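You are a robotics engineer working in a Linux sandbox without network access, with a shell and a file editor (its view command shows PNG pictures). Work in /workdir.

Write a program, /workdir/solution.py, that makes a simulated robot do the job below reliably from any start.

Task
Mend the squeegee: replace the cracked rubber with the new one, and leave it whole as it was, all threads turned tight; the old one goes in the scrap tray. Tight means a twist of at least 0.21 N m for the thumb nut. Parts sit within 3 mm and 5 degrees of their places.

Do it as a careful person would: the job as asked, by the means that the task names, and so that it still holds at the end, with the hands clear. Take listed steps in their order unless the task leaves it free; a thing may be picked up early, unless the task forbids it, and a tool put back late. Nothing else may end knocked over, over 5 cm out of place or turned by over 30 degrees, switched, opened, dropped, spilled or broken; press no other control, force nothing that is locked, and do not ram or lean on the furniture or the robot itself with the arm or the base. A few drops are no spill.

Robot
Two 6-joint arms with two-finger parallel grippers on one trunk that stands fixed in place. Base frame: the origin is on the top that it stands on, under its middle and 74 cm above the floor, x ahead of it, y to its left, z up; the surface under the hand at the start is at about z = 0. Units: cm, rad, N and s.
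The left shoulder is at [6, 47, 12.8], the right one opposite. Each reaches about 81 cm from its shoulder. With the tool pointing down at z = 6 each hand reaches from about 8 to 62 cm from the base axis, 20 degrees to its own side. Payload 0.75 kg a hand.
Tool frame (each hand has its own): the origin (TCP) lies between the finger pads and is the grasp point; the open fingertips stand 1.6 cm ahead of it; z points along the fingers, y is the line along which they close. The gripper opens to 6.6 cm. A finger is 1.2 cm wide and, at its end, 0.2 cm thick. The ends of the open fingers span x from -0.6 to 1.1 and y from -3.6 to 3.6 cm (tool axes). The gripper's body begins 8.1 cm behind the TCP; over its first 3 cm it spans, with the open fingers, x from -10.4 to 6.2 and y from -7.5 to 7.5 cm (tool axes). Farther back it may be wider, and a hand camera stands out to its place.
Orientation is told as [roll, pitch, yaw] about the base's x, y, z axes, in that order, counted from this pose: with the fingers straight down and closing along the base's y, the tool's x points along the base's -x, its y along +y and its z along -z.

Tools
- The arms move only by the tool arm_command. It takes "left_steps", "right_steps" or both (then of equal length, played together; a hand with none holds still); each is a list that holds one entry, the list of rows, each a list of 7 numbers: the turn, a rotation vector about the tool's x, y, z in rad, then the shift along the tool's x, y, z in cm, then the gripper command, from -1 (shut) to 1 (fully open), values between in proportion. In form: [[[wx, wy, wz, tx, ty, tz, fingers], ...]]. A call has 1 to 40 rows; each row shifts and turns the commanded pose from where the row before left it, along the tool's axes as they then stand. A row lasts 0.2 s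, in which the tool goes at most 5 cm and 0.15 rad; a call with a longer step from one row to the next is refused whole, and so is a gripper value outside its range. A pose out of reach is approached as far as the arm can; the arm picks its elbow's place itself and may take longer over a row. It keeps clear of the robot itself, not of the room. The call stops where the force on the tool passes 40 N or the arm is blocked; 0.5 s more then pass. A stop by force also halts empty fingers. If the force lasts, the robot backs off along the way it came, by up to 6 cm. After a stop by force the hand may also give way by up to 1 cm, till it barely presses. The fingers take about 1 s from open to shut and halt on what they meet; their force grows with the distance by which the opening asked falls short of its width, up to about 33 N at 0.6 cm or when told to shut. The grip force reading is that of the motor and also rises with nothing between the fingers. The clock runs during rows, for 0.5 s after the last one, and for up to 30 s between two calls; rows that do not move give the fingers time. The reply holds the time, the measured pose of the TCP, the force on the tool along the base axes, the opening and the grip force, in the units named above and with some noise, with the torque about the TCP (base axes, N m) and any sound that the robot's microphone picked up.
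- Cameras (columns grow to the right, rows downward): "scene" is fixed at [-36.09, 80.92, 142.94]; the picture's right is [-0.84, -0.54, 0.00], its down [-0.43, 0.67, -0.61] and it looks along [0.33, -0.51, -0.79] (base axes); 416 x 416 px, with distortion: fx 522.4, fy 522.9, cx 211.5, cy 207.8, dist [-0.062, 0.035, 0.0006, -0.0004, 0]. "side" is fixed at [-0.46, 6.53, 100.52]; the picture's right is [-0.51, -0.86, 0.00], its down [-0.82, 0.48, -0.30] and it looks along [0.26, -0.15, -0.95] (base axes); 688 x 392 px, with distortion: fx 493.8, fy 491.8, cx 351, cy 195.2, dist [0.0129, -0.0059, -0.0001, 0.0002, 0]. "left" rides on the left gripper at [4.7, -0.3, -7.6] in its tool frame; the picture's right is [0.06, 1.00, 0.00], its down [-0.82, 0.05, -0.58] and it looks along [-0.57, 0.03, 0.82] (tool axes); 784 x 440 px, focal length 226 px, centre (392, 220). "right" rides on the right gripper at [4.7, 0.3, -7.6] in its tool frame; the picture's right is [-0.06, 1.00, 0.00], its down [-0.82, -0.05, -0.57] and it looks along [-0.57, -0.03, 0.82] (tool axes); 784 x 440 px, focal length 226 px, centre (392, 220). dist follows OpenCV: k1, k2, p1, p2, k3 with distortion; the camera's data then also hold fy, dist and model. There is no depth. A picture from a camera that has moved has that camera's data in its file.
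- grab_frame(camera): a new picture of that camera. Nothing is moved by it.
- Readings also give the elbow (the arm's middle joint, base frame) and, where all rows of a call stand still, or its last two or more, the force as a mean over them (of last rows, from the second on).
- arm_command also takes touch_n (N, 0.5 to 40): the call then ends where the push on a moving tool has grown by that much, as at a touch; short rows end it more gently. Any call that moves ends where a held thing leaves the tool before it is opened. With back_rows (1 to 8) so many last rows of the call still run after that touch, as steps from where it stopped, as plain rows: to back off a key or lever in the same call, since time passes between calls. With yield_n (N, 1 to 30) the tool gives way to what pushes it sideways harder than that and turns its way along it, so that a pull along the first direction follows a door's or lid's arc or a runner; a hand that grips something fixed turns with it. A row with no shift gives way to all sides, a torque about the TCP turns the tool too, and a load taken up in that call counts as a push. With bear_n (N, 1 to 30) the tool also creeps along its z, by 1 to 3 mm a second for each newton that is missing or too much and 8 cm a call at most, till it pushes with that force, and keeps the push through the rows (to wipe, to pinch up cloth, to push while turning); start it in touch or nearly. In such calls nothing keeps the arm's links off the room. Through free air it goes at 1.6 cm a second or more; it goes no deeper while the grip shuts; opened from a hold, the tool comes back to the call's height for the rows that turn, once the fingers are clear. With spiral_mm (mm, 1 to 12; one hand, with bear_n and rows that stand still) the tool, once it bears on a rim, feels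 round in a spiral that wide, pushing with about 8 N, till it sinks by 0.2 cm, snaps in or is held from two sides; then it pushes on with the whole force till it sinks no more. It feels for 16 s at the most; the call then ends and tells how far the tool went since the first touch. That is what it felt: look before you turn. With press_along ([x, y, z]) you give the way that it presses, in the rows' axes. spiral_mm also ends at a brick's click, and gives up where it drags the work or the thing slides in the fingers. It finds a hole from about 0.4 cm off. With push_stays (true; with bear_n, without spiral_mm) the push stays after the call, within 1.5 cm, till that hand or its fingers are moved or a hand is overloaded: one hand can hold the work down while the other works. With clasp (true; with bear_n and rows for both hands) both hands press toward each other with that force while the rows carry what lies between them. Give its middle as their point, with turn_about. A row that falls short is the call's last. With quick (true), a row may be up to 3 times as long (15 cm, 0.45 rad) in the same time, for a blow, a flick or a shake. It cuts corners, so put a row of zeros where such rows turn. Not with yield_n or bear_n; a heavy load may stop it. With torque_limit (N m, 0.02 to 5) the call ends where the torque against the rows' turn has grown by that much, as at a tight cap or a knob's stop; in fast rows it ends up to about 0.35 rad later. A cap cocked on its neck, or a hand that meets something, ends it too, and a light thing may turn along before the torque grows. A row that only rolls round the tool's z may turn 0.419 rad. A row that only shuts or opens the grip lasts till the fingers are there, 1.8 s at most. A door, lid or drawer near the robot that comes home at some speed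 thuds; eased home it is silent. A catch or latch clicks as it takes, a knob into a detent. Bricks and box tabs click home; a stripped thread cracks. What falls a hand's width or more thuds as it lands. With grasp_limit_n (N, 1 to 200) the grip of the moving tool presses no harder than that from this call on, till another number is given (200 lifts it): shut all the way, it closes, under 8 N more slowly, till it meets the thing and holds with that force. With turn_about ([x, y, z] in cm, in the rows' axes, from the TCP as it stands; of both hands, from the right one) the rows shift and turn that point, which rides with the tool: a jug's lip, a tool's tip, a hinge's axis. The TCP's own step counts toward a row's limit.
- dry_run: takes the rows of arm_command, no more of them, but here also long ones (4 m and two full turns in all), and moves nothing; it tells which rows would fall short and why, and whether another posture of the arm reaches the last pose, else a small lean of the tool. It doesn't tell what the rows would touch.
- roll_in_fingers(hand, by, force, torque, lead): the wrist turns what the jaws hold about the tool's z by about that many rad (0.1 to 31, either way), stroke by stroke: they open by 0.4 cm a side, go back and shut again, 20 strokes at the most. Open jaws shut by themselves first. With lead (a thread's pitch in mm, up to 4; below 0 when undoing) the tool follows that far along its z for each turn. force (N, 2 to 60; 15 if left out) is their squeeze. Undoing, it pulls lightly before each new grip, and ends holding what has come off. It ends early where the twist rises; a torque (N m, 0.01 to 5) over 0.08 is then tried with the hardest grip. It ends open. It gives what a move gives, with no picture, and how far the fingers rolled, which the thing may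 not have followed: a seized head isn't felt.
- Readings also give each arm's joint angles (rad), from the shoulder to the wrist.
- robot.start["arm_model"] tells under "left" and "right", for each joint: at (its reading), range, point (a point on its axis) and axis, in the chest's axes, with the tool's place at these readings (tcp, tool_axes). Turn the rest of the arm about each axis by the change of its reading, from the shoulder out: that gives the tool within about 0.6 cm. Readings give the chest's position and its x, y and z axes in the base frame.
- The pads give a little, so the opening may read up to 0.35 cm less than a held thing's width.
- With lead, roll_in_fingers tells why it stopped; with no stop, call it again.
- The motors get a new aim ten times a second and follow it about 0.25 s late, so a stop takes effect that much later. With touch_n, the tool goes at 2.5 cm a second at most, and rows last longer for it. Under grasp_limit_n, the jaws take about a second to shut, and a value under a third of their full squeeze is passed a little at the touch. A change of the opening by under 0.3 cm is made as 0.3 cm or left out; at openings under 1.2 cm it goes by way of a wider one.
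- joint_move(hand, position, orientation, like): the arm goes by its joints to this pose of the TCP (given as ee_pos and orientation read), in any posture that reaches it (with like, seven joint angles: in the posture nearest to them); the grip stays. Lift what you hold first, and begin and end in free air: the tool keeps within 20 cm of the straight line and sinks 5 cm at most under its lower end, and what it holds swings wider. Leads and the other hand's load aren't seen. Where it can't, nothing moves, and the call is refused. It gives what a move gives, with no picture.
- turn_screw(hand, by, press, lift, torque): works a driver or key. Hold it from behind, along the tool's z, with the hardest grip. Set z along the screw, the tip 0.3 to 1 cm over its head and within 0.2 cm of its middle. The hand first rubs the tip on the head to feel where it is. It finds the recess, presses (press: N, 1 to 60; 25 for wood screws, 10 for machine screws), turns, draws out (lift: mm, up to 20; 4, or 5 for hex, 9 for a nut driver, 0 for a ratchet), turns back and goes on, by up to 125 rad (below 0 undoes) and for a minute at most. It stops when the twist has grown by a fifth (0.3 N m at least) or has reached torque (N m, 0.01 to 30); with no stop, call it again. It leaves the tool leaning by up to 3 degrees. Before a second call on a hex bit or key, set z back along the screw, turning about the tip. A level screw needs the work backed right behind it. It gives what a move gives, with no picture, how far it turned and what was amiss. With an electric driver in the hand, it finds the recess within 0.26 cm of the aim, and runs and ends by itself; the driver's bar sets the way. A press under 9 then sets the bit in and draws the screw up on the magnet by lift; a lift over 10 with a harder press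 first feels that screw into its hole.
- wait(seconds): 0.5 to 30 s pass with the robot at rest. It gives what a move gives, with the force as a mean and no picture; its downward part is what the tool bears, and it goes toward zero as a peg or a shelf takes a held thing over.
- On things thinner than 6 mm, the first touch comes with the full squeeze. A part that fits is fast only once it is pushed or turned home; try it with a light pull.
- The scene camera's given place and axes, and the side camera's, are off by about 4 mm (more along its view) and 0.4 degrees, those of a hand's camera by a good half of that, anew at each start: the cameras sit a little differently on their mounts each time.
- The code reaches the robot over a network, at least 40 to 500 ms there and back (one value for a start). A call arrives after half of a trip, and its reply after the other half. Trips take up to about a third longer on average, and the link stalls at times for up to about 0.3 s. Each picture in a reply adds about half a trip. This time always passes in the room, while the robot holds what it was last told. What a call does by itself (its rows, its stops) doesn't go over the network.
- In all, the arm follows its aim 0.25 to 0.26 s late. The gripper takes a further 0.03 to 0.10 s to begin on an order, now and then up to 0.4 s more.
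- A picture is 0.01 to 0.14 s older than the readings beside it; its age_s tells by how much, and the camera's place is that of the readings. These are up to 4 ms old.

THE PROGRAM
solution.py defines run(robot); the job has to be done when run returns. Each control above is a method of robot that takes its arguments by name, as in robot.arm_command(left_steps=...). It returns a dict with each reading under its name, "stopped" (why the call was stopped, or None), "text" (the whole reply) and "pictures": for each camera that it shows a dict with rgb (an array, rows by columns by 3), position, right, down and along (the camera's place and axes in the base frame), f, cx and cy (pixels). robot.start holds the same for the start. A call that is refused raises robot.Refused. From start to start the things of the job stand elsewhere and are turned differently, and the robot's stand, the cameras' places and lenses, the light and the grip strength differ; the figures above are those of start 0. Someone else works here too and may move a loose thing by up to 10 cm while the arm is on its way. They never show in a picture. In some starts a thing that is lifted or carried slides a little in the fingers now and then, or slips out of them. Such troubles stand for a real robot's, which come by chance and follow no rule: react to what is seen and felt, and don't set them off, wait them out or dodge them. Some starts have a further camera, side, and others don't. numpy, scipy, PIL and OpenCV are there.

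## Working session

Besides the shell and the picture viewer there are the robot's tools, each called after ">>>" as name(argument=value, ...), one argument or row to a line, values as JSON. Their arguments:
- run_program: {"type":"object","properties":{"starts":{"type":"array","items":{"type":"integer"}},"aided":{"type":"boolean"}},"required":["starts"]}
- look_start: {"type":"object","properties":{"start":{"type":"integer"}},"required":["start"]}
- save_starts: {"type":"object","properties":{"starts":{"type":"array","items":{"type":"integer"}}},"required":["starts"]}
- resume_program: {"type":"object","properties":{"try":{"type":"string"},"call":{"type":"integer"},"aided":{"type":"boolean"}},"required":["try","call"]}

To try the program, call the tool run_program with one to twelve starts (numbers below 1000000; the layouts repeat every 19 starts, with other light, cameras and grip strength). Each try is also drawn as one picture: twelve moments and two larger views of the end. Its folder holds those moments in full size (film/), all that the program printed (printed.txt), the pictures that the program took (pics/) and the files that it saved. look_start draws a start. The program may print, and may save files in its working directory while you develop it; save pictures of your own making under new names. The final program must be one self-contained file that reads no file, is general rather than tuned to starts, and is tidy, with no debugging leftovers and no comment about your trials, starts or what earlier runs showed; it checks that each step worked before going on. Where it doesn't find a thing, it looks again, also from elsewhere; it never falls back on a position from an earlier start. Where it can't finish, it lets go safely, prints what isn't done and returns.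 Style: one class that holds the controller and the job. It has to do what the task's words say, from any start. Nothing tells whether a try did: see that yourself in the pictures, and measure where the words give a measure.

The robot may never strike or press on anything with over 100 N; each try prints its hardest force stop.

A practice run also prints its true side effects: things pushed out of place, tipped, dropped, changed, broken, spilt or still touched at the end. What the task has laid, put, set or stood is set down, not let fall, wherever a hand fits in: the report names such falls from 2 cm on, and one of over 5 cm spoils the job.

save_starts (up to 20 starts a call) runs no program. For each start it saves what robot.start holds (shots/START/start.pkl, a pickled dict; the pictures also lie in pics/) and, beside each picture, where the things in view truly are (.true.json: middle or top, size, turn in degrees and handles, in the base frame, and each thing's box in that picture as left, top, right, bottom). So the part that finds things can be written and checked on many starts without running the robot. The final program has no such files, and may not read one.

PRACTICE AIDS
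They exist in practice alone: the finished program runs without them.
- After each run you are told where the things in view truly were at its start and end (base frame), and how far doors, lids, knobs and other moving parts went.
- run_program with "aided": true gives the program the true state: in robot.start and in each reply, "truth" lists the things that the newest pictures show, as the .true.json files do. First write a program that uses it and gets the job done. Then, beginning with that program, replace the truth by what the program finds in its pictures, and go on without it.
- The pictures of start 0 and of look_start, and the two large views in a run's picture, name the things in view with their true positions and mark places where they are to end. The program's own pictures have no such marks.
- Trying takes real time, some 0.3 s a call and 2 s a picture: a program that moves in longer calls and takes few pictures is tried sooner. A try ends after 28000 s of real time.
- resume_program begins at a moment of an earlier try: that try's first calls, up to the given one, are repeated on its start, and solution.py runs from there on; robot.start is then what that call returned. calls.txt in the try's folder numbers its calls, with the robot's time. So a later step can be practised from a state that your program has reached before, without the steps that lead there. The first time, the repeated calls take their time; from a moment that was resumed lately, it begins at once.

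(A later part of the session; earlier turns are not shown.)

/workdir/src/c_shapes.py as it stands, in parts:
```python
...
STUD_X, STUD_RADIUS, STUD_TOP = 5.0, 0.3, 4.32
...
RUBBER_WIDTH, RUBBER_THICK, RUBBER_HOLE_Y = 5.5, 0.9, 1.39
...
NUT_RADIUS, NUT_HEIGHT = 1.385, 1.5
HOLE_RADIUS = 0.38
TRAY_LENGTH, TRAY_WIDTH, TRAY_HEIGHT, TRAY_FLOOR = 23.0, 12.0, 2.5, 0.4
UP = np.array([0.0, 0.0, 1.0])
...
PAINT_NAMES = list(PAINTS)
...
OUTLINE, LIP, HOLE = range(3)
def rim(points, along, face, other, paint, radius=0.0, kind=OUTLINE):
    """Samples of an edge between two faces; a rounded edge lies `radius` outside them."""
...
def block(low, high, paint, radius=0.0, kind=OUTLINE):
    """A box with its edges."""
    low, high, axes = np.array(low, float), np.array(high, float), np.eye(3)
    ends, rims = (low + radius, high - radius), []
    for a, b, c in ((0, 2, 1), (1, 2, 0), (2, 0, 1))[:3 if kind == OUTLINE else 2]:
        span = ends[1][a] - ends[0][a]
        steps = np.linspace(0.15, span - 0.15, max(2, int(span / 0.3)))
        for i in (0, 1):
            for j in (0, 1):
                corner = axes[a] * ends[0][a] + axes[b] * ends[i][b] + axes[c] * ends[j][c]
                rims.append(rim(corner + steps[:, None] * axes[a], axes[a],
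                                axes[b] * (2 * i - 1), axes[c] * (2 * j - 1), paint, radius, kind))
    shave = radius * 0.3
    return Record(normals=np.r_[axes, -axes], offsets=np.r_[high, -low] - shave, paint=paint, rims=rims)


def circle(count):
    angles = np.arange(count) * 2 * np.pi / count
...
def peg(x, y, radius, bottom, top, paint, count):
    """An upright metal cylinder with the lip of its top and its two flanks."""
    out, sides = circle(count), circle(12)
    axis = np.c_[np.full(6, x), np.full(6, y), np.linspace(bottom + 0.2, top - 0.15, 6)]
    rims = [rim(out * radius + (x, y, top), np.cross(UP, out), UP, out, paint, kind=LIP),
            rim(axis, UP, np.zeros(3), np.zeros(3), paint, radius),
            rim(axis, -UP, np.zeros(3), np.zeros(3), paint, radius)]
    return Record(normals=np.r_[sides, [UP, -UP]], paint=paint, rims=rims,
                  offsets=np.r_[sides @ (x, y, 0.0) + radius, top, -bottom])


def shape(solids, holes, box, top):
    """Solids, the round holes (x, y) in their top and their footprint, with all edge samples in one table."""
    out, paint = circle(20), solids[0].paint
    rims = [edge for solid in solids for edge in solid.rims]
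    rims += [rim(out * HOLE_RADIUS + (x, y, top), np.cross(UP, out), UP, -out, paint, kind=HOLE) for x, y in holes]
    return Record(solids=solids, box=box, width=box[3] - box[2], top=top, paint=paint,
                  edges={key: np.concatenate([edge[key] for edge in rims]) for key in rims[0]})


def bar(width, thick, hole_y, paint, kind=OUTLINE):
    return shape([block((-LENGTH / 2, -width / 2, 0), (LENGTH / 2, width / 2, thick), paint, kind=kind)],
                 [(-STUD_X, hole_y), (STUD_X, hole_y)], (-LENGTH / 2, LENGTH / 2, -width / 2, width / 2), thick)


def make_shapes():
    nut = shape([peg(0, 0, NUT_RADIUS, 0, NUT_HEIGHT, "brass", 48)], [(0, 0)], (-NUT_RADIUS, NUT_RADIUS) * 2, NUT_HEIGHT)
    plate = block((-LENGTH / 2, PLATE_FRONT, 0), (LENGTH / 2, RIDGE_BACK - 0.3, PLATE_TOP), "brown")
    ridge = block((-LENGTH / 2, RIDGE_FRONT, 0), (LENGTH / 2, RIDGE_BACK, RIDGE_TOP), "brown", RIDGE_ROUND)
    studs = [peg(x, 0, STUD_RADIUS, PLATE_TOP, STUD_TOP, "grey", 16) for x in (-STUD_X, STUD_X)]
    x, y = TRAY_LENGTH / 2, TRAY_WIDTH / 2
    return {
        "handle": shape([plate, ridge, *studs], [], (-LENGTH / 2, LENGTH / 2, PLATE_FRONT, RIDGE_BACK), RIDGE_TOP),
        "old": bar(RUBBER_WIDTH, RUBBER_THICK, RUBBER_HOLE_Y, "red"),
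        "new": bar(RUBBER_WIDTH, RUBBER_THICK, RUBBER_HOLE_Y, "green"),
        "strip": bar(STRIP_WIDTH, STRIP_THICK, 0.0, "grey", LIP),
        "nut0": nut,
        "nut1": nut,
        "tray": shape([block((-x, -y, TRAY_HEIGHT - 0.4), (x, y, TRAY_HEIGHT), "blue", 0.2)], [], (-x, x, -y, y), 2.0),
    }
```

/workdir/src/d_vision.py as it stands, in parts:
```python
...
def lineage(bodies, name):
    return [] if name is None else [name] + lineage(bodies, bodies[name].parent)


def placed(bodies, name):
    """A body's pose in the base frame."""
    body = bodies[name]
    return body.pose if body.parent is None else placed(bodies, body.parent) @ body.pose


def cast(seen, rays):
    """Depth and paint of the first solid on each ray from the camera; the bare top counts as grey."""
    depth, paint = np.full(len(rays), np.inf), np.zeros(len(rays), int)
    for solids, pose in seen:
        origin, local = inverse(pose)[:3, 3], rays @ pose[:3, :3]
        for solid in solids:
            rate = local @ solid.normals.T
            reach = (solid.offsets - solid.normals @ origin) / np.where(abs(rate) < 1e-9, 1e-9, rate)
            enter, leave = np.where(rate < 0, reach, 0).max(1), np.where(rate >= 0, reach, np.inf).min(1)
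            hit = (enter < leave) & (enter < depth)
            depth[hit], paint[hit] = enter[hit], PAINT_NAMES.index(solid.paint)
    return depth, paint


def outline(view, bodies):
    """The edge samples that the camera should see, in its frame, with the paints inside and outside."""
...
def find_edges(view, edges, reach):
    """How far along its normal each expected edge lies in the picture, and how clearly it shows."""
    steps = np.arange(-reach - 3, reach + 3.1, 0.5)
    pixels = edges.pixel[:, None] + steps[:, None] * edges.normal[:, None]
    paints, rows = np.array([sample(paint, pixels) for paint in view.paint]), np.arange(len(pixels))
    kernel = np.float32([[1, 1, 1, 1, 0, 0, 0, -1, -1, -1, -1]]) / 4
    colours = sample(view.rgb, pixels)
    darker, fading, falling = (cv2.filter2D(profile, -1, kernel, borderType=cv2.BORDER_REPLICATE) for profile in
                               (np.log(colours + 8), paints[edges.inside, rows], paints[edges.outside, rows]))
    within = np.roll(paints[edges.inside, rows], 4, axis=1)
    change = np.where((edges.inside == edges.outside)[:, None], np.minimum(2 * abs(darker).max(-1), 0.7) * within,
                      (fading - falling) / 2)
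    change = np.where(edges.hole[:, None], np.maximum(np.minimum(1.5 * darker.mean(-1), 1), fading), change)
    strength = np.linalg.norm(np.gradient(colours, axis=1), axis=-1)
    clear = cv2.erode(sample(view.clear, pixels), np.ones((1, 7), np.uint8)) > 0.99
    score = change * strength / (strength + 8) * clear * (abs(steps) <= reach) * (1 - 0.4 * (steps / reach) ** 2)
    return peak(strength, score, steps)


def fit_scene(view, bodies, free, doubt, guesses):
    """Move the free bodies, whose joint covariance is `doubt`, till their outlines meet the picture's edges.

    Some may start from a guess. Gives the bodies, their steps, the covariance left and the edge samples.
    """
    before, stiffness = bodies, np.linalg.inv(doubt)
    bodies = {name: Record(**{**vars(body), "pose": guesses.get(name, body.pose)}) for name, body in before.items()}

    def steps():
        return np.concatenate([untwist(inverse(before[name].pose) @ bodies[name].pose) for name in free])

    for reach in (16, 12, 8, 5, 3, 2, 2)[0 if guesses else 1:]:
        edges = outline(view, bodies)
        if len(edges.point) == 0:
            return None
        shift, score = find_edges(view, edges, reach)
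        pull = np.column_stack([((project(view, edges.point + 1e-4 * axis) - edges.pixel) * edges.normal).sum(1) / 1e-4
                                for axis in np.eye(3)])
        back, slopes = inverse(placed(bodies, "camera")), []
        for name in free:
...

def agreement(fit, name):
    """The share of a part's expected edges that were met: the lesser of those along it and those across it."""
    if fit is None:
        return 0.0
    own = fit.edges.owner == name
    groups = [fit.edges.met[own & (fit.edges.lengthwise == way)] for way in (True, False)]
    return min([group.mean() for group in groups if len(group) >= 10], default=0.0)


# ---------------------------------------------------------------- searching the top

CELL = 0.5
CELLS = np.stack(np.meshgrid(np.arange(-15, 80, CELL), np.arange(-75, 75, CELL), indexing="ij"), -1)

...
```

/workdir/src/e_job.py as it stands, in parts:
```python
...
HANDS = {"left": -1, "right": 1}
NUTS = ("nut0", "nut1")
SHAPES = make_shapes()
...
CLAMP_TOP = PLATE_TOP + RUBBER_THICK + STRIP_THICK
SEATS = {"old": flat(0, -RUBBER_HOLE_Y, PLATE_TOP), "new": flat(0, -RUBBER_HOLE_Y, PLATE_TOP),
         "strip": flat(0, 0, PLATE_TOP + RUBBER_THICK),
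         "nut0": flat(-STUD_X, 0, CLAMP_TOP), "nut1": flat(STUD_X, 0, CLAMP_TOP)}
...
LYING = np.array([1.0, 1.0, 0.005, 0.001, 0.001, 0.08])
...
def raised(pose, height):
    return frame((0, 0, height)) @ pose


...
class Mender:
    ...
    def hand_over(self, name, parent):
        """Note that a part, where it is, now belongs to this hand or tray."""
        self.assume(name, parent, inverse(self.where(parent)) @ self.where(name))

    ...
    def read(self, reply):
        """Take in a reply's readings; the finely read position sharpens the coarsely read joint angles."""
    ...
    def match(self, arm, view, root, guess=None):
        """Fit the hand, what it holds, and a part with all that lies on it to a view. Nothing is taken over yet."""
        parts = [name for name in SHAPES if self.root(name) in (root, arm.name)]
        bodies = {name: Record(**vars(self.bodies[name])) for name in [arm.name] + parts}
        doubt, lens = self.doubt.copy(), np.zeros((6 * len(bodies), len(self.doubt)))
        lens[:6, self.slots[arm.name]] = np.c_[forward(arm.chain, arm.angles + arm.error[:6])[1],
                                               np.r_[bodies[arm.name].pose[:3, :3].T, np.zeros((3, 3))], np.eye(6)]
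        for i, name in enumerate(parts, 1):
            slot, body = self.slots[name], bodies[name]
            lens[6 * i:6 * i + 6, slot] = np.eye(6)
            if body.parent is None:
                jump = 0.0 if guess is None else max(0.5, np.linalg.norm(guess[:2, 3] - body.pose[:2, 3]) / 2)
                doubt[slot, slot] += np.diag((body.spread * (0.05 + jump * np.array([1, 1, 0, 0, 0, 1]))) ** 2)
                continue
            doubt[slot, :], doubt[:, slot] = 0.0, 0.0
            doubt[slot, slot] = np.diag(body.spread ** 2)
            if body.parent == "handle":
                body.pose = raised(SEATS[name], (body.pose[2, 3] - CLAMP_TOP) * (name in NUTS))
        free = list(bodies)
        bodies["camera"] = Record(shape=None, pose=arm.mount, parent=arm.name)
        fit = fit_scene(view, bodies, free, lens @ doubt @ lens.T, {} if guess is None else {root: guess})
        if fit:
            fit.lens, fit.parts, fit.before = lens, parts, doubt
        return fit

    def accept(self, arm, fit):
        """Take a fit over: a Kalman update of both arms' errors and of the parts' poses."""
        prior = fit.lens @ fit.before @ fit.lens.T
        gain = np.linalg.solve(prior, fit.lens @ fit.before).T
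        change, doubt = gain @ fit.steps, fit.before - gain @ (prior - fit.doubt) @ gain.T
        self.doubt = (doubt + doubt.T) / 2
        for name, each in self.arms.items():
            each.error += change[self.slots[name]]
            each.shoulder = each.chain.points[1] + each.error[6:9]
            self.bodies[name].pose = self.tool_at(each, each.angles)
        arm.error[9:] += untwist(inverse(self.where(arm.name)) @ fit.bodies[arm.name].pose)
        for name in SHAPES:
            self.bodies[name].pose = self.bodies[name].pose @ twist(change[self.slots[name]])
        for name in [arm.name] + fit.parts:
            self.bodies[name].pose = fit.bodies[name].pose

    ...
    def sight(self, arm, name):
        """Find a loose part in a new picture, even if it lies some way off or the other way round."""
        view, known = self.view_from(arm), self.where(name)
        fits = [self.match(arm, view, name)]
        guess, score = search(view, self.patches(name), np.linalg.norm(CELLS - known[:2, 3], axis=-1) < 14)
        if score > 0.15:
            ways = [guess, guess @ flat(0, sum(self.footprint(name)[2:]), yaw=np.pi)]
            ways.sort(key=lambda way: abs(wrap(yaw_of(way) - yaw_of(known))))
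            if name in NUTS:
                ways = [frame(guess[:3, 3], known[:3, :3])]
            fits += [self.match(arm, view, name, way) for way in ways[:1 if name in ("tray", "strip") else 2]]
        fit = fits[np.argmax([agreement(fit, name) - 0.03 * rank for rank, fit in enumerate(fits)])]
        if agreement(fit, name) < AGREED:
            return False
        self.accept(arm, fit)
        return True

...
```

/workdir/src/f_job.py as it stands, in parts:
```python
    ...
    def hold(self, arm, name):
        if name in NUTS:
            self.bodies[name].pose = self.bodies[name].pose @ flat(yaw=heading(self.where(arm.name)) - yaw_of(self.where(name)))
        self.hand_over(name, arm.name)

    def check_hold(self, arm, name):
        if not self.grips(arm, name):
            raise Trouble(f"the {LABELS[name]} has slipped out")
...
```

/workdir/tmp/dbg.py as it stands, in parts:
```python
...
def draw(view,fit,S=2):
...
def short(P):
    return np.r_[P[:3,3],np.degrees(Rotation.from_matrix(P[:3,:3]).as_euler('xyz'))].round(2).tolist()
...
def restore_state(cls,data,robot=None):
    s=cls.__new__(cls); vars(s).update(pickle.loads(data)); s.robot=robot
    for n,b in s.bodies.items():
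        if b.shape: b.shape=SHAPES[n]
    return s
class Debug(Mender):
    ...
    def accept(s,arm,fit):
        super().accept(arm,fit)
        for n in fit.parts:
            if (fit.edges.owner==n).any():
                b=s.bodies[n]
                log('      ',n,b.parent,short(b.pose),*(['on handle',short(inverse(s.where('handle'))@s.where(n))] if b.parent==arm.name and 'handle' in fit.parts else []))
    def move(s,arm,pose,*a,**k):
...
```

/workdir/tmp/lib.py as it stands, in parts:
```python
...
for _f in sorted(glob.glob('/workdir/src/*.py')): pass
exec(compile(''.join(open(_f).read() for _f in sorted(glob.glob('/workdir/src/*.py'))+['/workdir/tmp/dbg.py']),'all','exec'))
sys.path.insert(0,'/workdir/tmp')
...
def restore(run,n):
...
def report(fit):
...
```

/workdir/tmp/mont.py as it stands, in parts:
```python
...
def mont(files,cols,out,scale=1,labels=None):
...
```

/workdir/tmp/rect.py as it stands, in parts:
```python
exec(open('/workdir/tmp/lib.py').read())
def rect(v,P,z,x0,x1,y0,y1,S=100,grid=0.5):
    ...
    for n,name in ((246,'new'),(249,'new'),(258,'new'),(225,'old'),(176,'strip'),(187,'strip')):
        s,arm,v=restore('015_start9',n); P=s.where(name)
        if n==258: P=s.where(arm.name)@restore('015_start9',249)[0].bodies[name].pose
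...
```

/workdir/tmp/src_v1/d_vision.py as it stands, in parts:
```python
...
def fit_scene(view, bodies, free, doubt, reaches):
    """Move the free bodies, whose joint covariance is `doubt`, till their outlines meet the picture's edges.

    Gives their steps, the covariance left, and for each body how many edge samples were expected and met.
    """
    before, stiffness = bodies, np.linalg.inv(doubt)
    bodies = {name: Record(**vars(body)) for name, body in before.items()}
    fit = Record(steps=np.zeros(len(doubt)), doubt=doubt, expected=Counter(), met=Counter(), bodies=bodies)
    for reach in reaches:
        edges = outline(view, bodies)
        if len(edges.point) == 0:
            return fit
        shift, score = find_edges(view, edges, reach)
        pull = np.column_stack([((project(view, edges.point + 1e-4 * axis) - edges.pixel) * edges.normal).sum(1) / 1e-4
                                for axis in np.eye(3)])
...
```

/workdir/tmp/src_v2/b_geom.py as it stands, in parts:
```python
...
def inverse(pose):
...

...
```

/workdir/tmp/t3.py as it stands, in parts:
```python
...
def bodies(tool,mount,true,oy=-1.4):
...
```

View /workdir/tmp/m1.png

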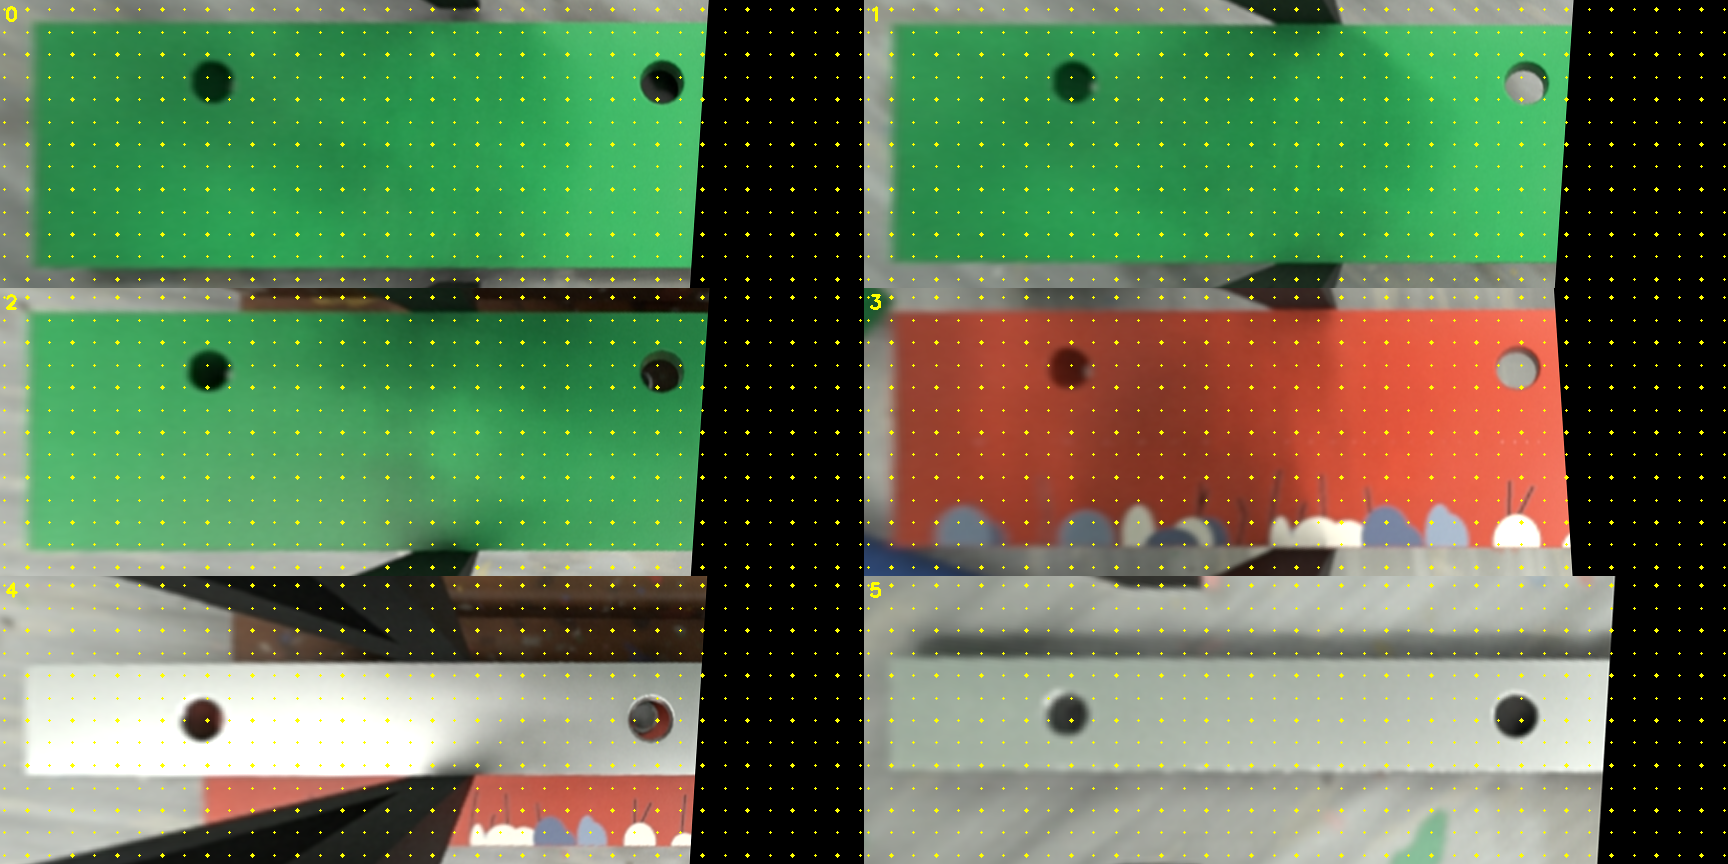

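```bash
cd /workdir && python - <<'E'
p='/workdir/src/c_shapes.py'; s=open(p).read()
s=s.replace("HOLE_RADIUS = 0.38\n","BAR_HOLE, NUT_HOLE = 0.49, 0.38\n")
s=s.replace('''"""Solids, the round holes (x, y) in their top''','''"""Solids, the round holes (x, y, radius) in their top''')
s=s.replace("rims += [rim(out * HOLE_RADIUS + (x, y, top), np.cross(UP, out), UP, -out, paint, kind=HOLE) for x, y in holes]",
            "rims += [rim(out * radius + (x, y, top), np.cross(UP, out), UP, -out, paint, kind=HOLE) for x, y, radius in holes]")
s=s.replace("[(-STUD_X, hole_y), (STUD_X, hole_y)], (","[(x, hole_y, BAR_HOLE) for x in (-STUD_X, STUD_X)], (")
s=s.replace('''"brass", 48)], [(0, 0)], (''','''"brass", 48)], [(0, 0, NUT_HOLE)], (''')
s=s.replace("paint=paint, rims=rims)\n\n\ndef circle","paint=paint, rims=rims, hollow=False)\n\n\ndef circle")
s=s.replace("return Record(normals=np.r_[sides, [UP, -UP]], paint=paint, rims=rims,","return Record(normals=np.r_[sides, [UP, -UP]], paint=paint, rims=rims, hollow=False,")
s=s.replace('''def make_shapes():''','''def rubber(paint, width=RUBBER_WIDTH):
    """A rubber, which a grip squashes to a lesser width."""
    return bar(width, RUBBER_THICK, RUBBER_HOLE_Y * width / RUBBER_WIDTH, paint)


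def tray():
    """A tub that narrows toward its floor, so that only its rim makes an outline."""
    x, y = TRAY_LENGTH / 2, TRAY_WIDTH / 2
    tub = block((-x, -y, 0), (x, y, TRAY_HEIGHT), "blue", 0.2)
    tub.rims, tub.hollow = block((-x, -y, TRAY_HEIGHT - 0.4), (x, y, TRAY_HEIGHT), "blue", 0.2).rims, True
    return shape([tub], [], (-x, x, -y, y), TRAY_HEIGHT - 0.5)


def make_shapes():''')
s=s.replace('''    x, y = TRAY_LENGTH / 2, TRAY_WIDTH / 2
    return {''','''    return {''')
s=s.replace('''bar(RUBBER_WIDTH, RUBBER_THICK, RUBBER_HOLE_Y, "red")''','rubber("red")').replace('''bar(RUBBER_WIDTH, RUBBER_THICK, RUBBER_HOLE_Y, "green")''','rubber("green")')
s=s.replace('''shape([block((-x, -y, TRAY_HEIGHT - 0.4), (x, y, TRAY_HEIGHT), "blue", 0.2)], [], (-x, x, -y, y), 2.0)''','tray()')
open(p,'w').write(s)

p='/workdir/src/d_vision.py'; s=open(p).read()
s=s.replace('''            hit = (enter < leave) & (enter < depth)
            depth[hit], paint[hit] = enter[hit], PAINT_NAMES.index(solid.paint)''','''            surface = leave if solid.hollow else enter
            hit = (enter < leave) & (surface < depth)
            depth[hit], paint[hit] = surface[hit], PAINT_NAMES.index(solid.paint)''')
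s=s.replace('''def fit_scene(view, bodies, free, doubt, guesses):''','''def fit_scene(view, bodies, free, doubt):''')
s=s.replace('''    Some may start from a guess. Gives the bodies''','''    Gives the bodies''')
s=s.replace('''    bodies = {name: Record(**{**vars(body), "pose": guesses.get(name, body.pose)}) for name, body in before.items()}''','''    bodies = {name: Record(**vars(body)) for name, body in before.items()}''')
s=s.replace("(16, 12, 8, 5, 3, 2, 2)[0 if guesses else 1:]","(14, 12, 8, 5, 3, 2, 2)")
s=s.replace("np.maximum(np.minimum(1.5 * darker.mean(-1), 1), fading)","np.maximum(np.minimum(1.5 * abs(darker.mean(-1)), 1), fading)")
old=s[s.index("def agreement("):s.index("# ---------------------------------------------------------------- searching")]
new='''def agreement(fit, name):
    """The share of the expected edges of a part, with all on it, that were met.

    Of a loose part, the edges along it and those across it count apart, and the lesser share is given.
    """
    if fit is None:
        return 0.0
    own = np.isin(fit.edges.owner, [each for each in fit.bodies if name in lineage(fit.bodies, each)])
    groups = [own] if fit.bodies[name].parent == "handle" else [own & fit.edges.lengthwise, own & ~fit.edges.lengthwise]
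    return min([fit.edges.met[group].mean() for group in groups if group.sum() >= 15], default=0.0) * (own.sum() >= 30)


'''
s=s.replace(old,new)
open(p,'w').write(s)

p='/workdir/src/e_job.py'; s=open(p).read()
old=s[s.index("            if body.parent is None:\n                jump"):s.index("        free = list(bodies)")]
new='''            if name == root and guess is not None:
                body.pose, body.spread = guess
            elif body.parent is None:
                doubt[slot, slot] += np.diag((0.05 * body.spread) ** 2)
                continue
            elif body.parent == "handle":
                body.pose = raised(SEATS[name], (body.pose[2, 3] - CLAMP_TOP) * (name in NUTS))
            doubt[slot, :], doubt[:, slot] = 0.0, 0.0
            doubt[slot, slot] = np.diag(body.spread ** 2)
'''
s=s.replace(old,new)
s=s.replace("lens @ doubt @ lens.T, {} if guess is None else {root: guess})","lens @ doubt @ lens.T)")
s=s.replace('''        for name in [arm.name] + fit.parts:
            self.bodies[name].pose = fit.bodies[name].pose''','''        for name in [arm.name] + fit.parts:
            self.bodies[name] = fit.bodies[name]''')
s=s.replace("self.match(arm, view, name, way) for way in ways","self.match(arm, view, name, (way, LYING)) for way in ways")
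s=s.replace('''lies on it to a view. Nothing is taken over yet."""''','''lies on it to a view. Nothing is taken over yet.

        A guess (pose, spread) replaces what was known of the part.
        """''')
open(p,'w').write(s)

p='/workdir/src/f_job.py'; s=open(p).read()
s=s.replace('''        self.hand_over(name, arm.name)
''','''        self.hand_over(name, arm.name)
        if name in ("old", "new"):
            self.bodies[name].shape = rubber(SHAPES[name].paint, min(arm.gap + 0.05, RUBBER_WIDTH))
''')
open(p,'w').write(s)
p='/workdir/tmp/dbg.py'; s=open(p).read()
s=s.replace("        if b.shape: b.shape=SHAPES[n]","        if b.shape: b.shape=rubber(SHAPES[n].paint,min(s.arms[b.parent].gap+.05,5.5)) if n in ('old','new') and b.parent in HANDS else SHAPES[n]")
open(p,'w').write(s)
E
cat > tmp/t12.py <<'E'
exec(open('/workdir/tmp/lib.py').read())
ims=[]; held=None
for n,root in ((176,'handle'),(229,'tray'),(237,'tray'),(249,'new'),(253,'handle'),(256,'handle'),(258,'handle'),(260,'handle')):
    s,arm,v=restore('015_start9',n)
    if n>249: s.bodies['new'].pose=held
    fit=s.match(arm,v,s.root(root)); print(n); report(fit)
    if n>=249: held=fit.bodies['new'].pose
    if n>249: print('      on handle',short(inverse(placed(fit.bodies,'handle'))@placed(fit.bodies,'new')))
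    if n in (176,237,253,260): ims.append(draw(v,fit,3)[:1000,700:1600])
mont(ims,4,'tmp/m1.png',0.5)
E
python tmp/t12.py
```

```text
176
    handle None 30/31+4/4 [19.88, -9.62, 0.0, -0.11, 0.05, -83.22]
    old handle 6/26+3/3 [-0.01, -1.37, 0.9, -0.0, 0.0, -0.19]
    strip right 81/83+46/48 [-0.08, 0.0, 1.96, -179.98, 0.39, 0.18]
229
    old left 60/85+50/57 [0.02, -0.01, 1.96, -179.88, 0.48, 0.04]
    tray None 23/25+51/57 [30.13, 16.8, -0.0, -0.05, 0.01, 152.95]
237
    old tray 102/108+58/58 [0.15, 0.48, 0.4, 0.05, 0.0, -0.25]
    tray None 92/94+36/38 [30.14, 16.76, -0.0, -0.04, -0.03, 153.15]
249
    new right 85/85+50/57 [0.11, 0.0, 1.84, 179.81, -0.26, -0.03]
253
    handle None 26/27+74/102 [19.78, -9.72, -0.0, -0.12, 0.06, -83.3]
    new right 83/85+51/57 [0.11, -0.01, 1.84, 179.73, -0.28, -0.08]
      on handle [4.21, -5.38, 7.52, 0.4, -0.64, -0.01]
256
    handle None 31/31+10/10 [19.78, -9.74, -0.0, -0.12, 0.06, -83.42]
    new right 85/85+52/57 [0.1, -0.01, 1.83, 179.66, -0.16, -0.07]
      on handle [0.5, -1.44, 5.42, -0.0, -1.0, 0.26]
258
    handle None 29/30+10/10 [19.77, -9.74, -0.0, -0.12, 0.06, -83.45]
    new right 85/85+55/57 [0.1, -0.01, 1.83, 179.65, -0.15, -0.07]
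      on handle [0.54, -1.38, 4.97, 0.03, -0.39, 0.25]
260
    handle None 28/29+10/10 [19.79, -9.76, -0.0, -0.11, 0.06, -83.55]
    new right 85/85+55/57 [0.09, -0.01, 1.83, 179.78, -0.17, -0.06]
      on handle [0.56, -1.4, 4.34, 0.2, -0.26, -0.07]
```

View /workdir/tmp/m1.png

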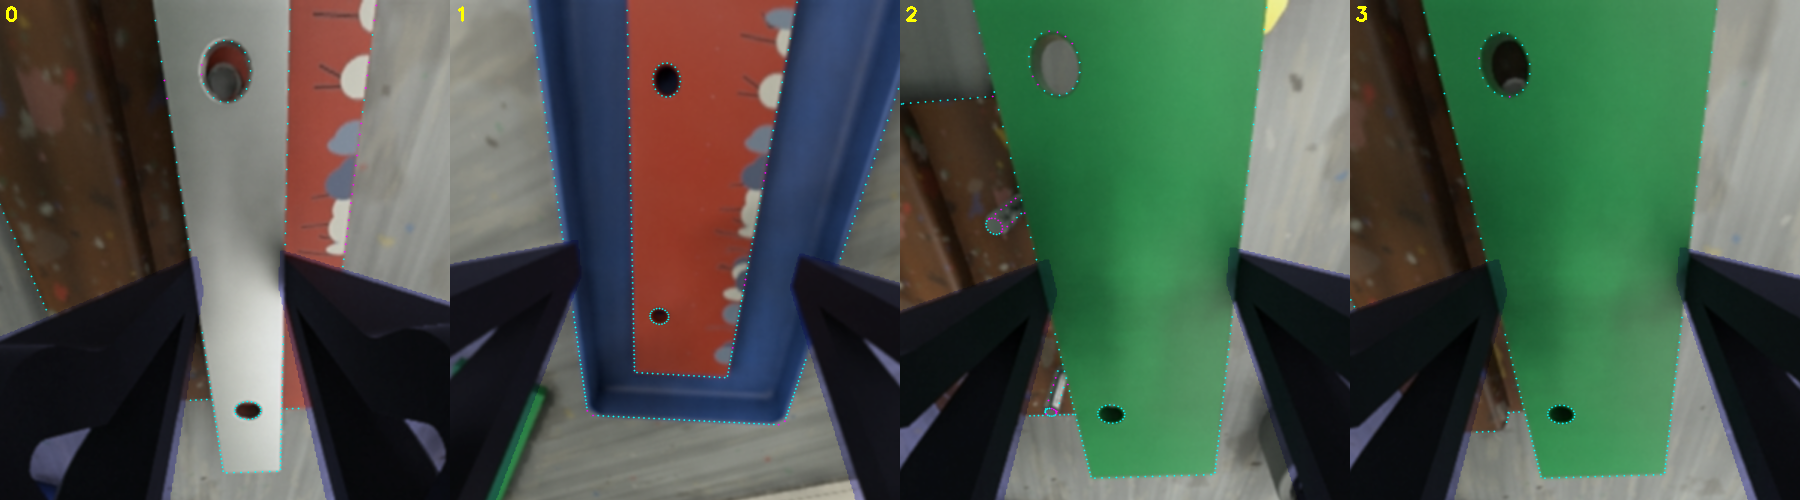

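```bash
cd /workdir && wc -l src/*.py && cat src/a_head.py src/b_geom.py src/c_shapes.py
```

```text
   11 src/a_head.py
   79 src/b_geom.py
  112 src/c_shapes.py
  296 src/d_vision.py
  443 src/e_job.py
  361 src/f_job.py
 1302 total
"""Mend the squeegee: swap its cracked rubber for the new one and turn the thumb nuts tight.

Lengths are in cm, angles in rad. Poses are 4x4 matrices. A part's frame lies in the middle of its
underside with x along its length; the handle's lies under the middle between its two studs.
"""
from types import SimpleNamespace as Record

import cv2
import numpy as np
from scipy.spatial.transform import Rotation


# ---------------------------------------------------------------- poses

def frame(position=(0.0, 0.0, 0.0), rotation=np.eye(3)):
    pose = np.eye(4)
    pose[:3, :3], pose[:3, 3] = rotation, position
    return pose


def twist(step):
    """The pose for a shift (first three numbers) and a rotation vector (last three)."""
    return frame(step[:3], Rotation.from_rotvec(step[3:]).as_matrix())


def untwist(pose):
    return np.r_[pose[:3, 3], Rotation.from_matrix(pose[:3, :3]).as_rotvec()]


def flat(x=0.0, y=0.0, z=0.0, yaw=0.0):
    return twist(np.array([x, y, z, 0.0, 0.0, yaw]))


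def inverse(pose):
    return frame(-pose[:3, :3].T @ pose[:3, 3], pose[:3, :3].T)


def carry(pose, points):
    return np.asarray(points, float) @ pose[:3, :3].T + pose[:3, 3]


def yaw_of(pose):
    return np.arctan2(pose[1, 0], pose[0, 0])


def wrap(angle, period=2 * np.pi):
    return (angle + period / 2) % period - period / 2


def unit(vectors):
    return vectors / (np.linalg.norm(vectors, axis=-1, keepdims=True) + 1e-12)


# ---------------------------------------------------------------- the arm's chain

JOINTS = [0, 1, 3, 4, 5, 6]
POINTING_DOWN = np.diag([-1.0, 1.0, -1.0])


def make_chain(model, chest):
    return Record(at=np.array(model["at"])[JOINTS], range=np.array(model["range"])[JOINTS],
                  points=carry(chest, model["point"])[JOINTS],
                  axes=unit(np.array(model["axis"])[JOINTS] @ chest[:3, :3].T),
                  tool=chest @ frame(model["tcp"], Rotation.from_matrix(np.array(model["tool_axes"]).T).as_matrix()))


def forward(chain, angles):
    """The tool's pose at these joint angles, and how each joint shifts and turns it along its own axes."""
    pose, points, axes = np.eye(4), [], []
    turns = Rotation.from_rotvec(chain.axes * (angles - chain.at)[:, None]).as_matrix()
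    for point, axis, turn in zip(chain.points, chain.axes, turns):
        points.append(carry(pose, point))
        axes.append(pose[:3, :3] @ axis)
        pose = pose @ frame(point - turn @ point, turn)
    pose = pose @ chain.tool
    return pose, np.c_[np.cross(axes, pose[:3, 3] - points) @ pose[:3, :3], np.array(axes) @ pose[:3, :3]].T


def solve(chain, pose, angles):
    """Joint angles for a tool pose, starting from the given ones, and how far they fall short."""
    weight = np.array([1, 1, 1, 20, 20, 20.0])
    for _ in range(30):
        reached, slope = forward(chain, angles)
        miss, slope = untwist(inverse(reached) @ pose) * weight, slope * weight[:, None]
        if np.linalg.norm(miss) < 1e-3:
            break
        step = np.linalg.solve(slope.T @ slope + 0.5 * np.eye(6), slope.T @ miss)
        angles = angles + step / max(1.0, abs(step).max() / 0.4)
    return angles, np.linalg.norm(miss)


# ---------------------------------------------------------------- shapes of the parts

LENGTH = 18.0
STUD_X, STUD_RADIUS, STUD_TOP = 5.0, 0.3, 4.32
PLATE_TOP, PLATE_FRONT, RIDGE_FRONT, RIDGE_BACK, RIDGE_TOP, RIDGE_ROUND = 0.9, -1.55, 3.5, 8.05, 2.4, 0.45
RUBBER_WIDTH, RUBBER_THICK, RUBBER_HOLE_Y = 5.5, 0.9, 1.39
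STRIP_WIDTH, STRIP_THICK = 2.5, 0.8
NUT_RADIUS, NUT_HEIGHT = 1.385, 1.5
BAR_HOLE, NUT_HOLE = 0.49, 0.38
TRAY_LENGTH, TRAY_WIDTH, TRAY_HEIGHT, TRAY_FLOOR = 23.0, 12.0, 2.5, 0.4
UP = np.array([0.0, 0.0, 1.0])

# Paints as stretches (from, to, width) in the plane of log(R/G) and log(B/G).
PAINTS = {
    "grey": ((0.02, -0.03), (-0.05, 0.04), 0.07),
    "green": ((-0.38, -0.22), (-1.40, -0.62), 0.12),
    "red": ((0.48, 0.00), (0.95, -0.25), 0.09),
    "brown": ((0.22, -0.17), (0.48, -0.45), 0.09),
    "brass": ((0.15, -0.62), (0.25, -1.30), 0.12),
    "blue": ((-0.16, 0.33), (-0.55, 0.68), 0.10),
}
PAINT_NAMES = list(PAINTS)


# An edge shows where it is an outline. Bright metal mirrors what is round it in its flanks, so of that
# only the lip of the top face counts, as of a hole.
OUTLINE, LIP, HOLE = range(3)


def rim(points, along, face, other, paint, radius=0.0, kind=OUTLINE):
    """Samples of an edge between two faces; a rounded edge lies `radius` outside them."""
    count = len(points)
    return dict(point=points, along=np.broadcast_to(along, (count, 3)), face=np.broadcast_to(face, (count, 3)),
                other=np.broadcast_to(other, (count, 3)), radius=np.full(count, radius),
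                paint=np.full(count, PAINT_NAMES.index(paint)), kind=np.full(count, kind),
                lengthwise=np.full(count, np.array_equal(along, (1, 0, 0))))


def block(low, high, paint, radius=0.0, kind=OUTLINE):
    """A box with its edges."""
    low, high, axes = np.array(low, float), np.array(high, float), np.eye(3)
    ends, rims = (low + radius, high - radius), []
    for a, b, c in ((0, 2, 1), (1, 2, 0), (2, 0, 1))[:3 if kind == OUTLINE else 2]:
        span = ends[1][a] - ends[0][a]
        steps = np.linspace(0.15, span - 0.15, max(2, int(span / 0.3)))
        for i in (0, 1):
            for j in (0, 1):
                corner = axes[a] * ends[0][a] + axes[b] * ends[i][b] + axes[c] * ends[j][c]
                rims.append(rim(corner + steps[:, None] * axes[a], axes[a],
                                axes[b] * (2 * i - 1), axes[c] * (2 * j - 1), paint, radius, kind))
    shave = radius * 0.3
    return Record(normals=np.r_[axes, -axes], offsets=np.r_[high, -low] - shave, paint=paint, rims=rims, hollow=False)


def circle(count):
    angles = np.arange(count) * 2 * np.pi / count
    return np.c_[np.cos(angles), np.sin(angles), np.zeros(count)]


def peg(x, y, radius, bottom, top, paint, count):
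    """An upright metal cylinder with the lip of its top and its two flanks."""
    out, sides = circle(count), circle(12)
    axis = np.c_[np.full(6, x), np.full(6, y), np.linspace(bottom + 0.2, top - 0.15, 6)]
    rims = [rim(out * radius + (x, y, top), np.cross(UP, out), UP, out, paint, kind=LIP),
            rim(axis, UP, np.zeros(3), np.zeros(3), paint, radius),
            rim(axis, -UP, np.zeros(3), np.zeros(3), paint, radius)]
    return Record(normals=np.r_[sides, [UP, -UP]], paint=paint, rims=rims, hollow=False,
                  offsets=np.r_[sides @ (x, y, 0.0) + radius, top, -bottom])


def shape(solids, holes, box, top):
    """Solids, the round holes (x, y, radius) in their top and their footprint, with all edge samples in one table."""
    out, paint = circle(20), solids[0].paint
    rims = [edge for solid in solids for edge in solid.rims]
    rims += [rim(out * radius + (x, y, top), np.cross(UP, out), UP, -out, paint, kind=HOLE) for x, y, radius in holes]
    return Record(solids=solids, box=box, width=box[3] - box[2], top=top, paint=paint,
                  edges={key: np.concatenate([edge[key] for edge in rims]) for key in rims[0]})


def bar(width, thick, hole_y, paint, kind=OUTLINE):
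    return shape([block((-LENGTH / 2, -width / 2, 0), (LENGTH / 2, width / 2, thick), paint, kind=kind)],
                 [(x, hole_y, BAR_HOLE) for x in (-STUD_X, STUD_X)], (-LENGTH / 2, LENGTH / 2, -width / 2, width / 2), thick)


def rubber(paint, width=RUBBER_WIDTH):
    """A rubber, which a grip squashes to a lesser width."""
    return bar(width, RUBBER_THICK, RUBBER_HOLE_Y * width / RUBBER_WIDTH, paint)


def tray():
    """A tub that narrows toward its floor, so that only its rim makes an outline."""
    x, y = TRAY_LENGTH / 2, TRAY_WIDTH / 2
    tub = block((-x, -y, 0), (x, y, TRAY_HEIGHT), "blue", 0.2)
    tub.rims, tub.hollow = block((-x, -y, TRAY_HEIGHT - 0.4), (x, y, TRAY_HEIGHT), "blue", 0.2).rims, True
    return shape([tub], [], (-x, x, -y, y), TRAY_HEIGHT - 0.5)


def make_shapes():
    nut = shape([peg(0, 0, NUT_RADIUS, 0, NUT_HEIGHT, "brass", 48)], [(0, 0, NUT_HOLE)], (-NUT_RADIUS, NUT_RADIUS) * 2, NUT_HEIGHT)
    plate = block((-LENGTH / 2, PLATE_FRONT, 0), (LENGTH / 2, RIDGE_BACK - 0.3, PLATE_TOP), "brown")
    ridge = block((-LENGTH / 2, RIDGE_FRONT, 0), (LENGTH / 2, RIDGE_BACK, RIDGE_TOP), "brown", RIDGE_ROUND)
    studs = [peg(x, 0, STUD_RADIUS, PLATE_TOP, STUD_TOP, "grey", 16) for x in (-STUD_X, STUD_X)]
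    return {
        "handle": shape([plate, ridge, *studs], [], (-LENGTH / 2, LENGTH / 2, PLATE_FRONT, RIDGE_BACK), RIDGE_TOP),
        "old": rubber("red"),
        "new": rubber("green"),
        "strip": bar(STRIP_WIDTH, STRIP_THICK, 0.0, "grey", LIP),
        "nut0": nut,
        "nut1": nut,
        "tray": tray(),
    }
```

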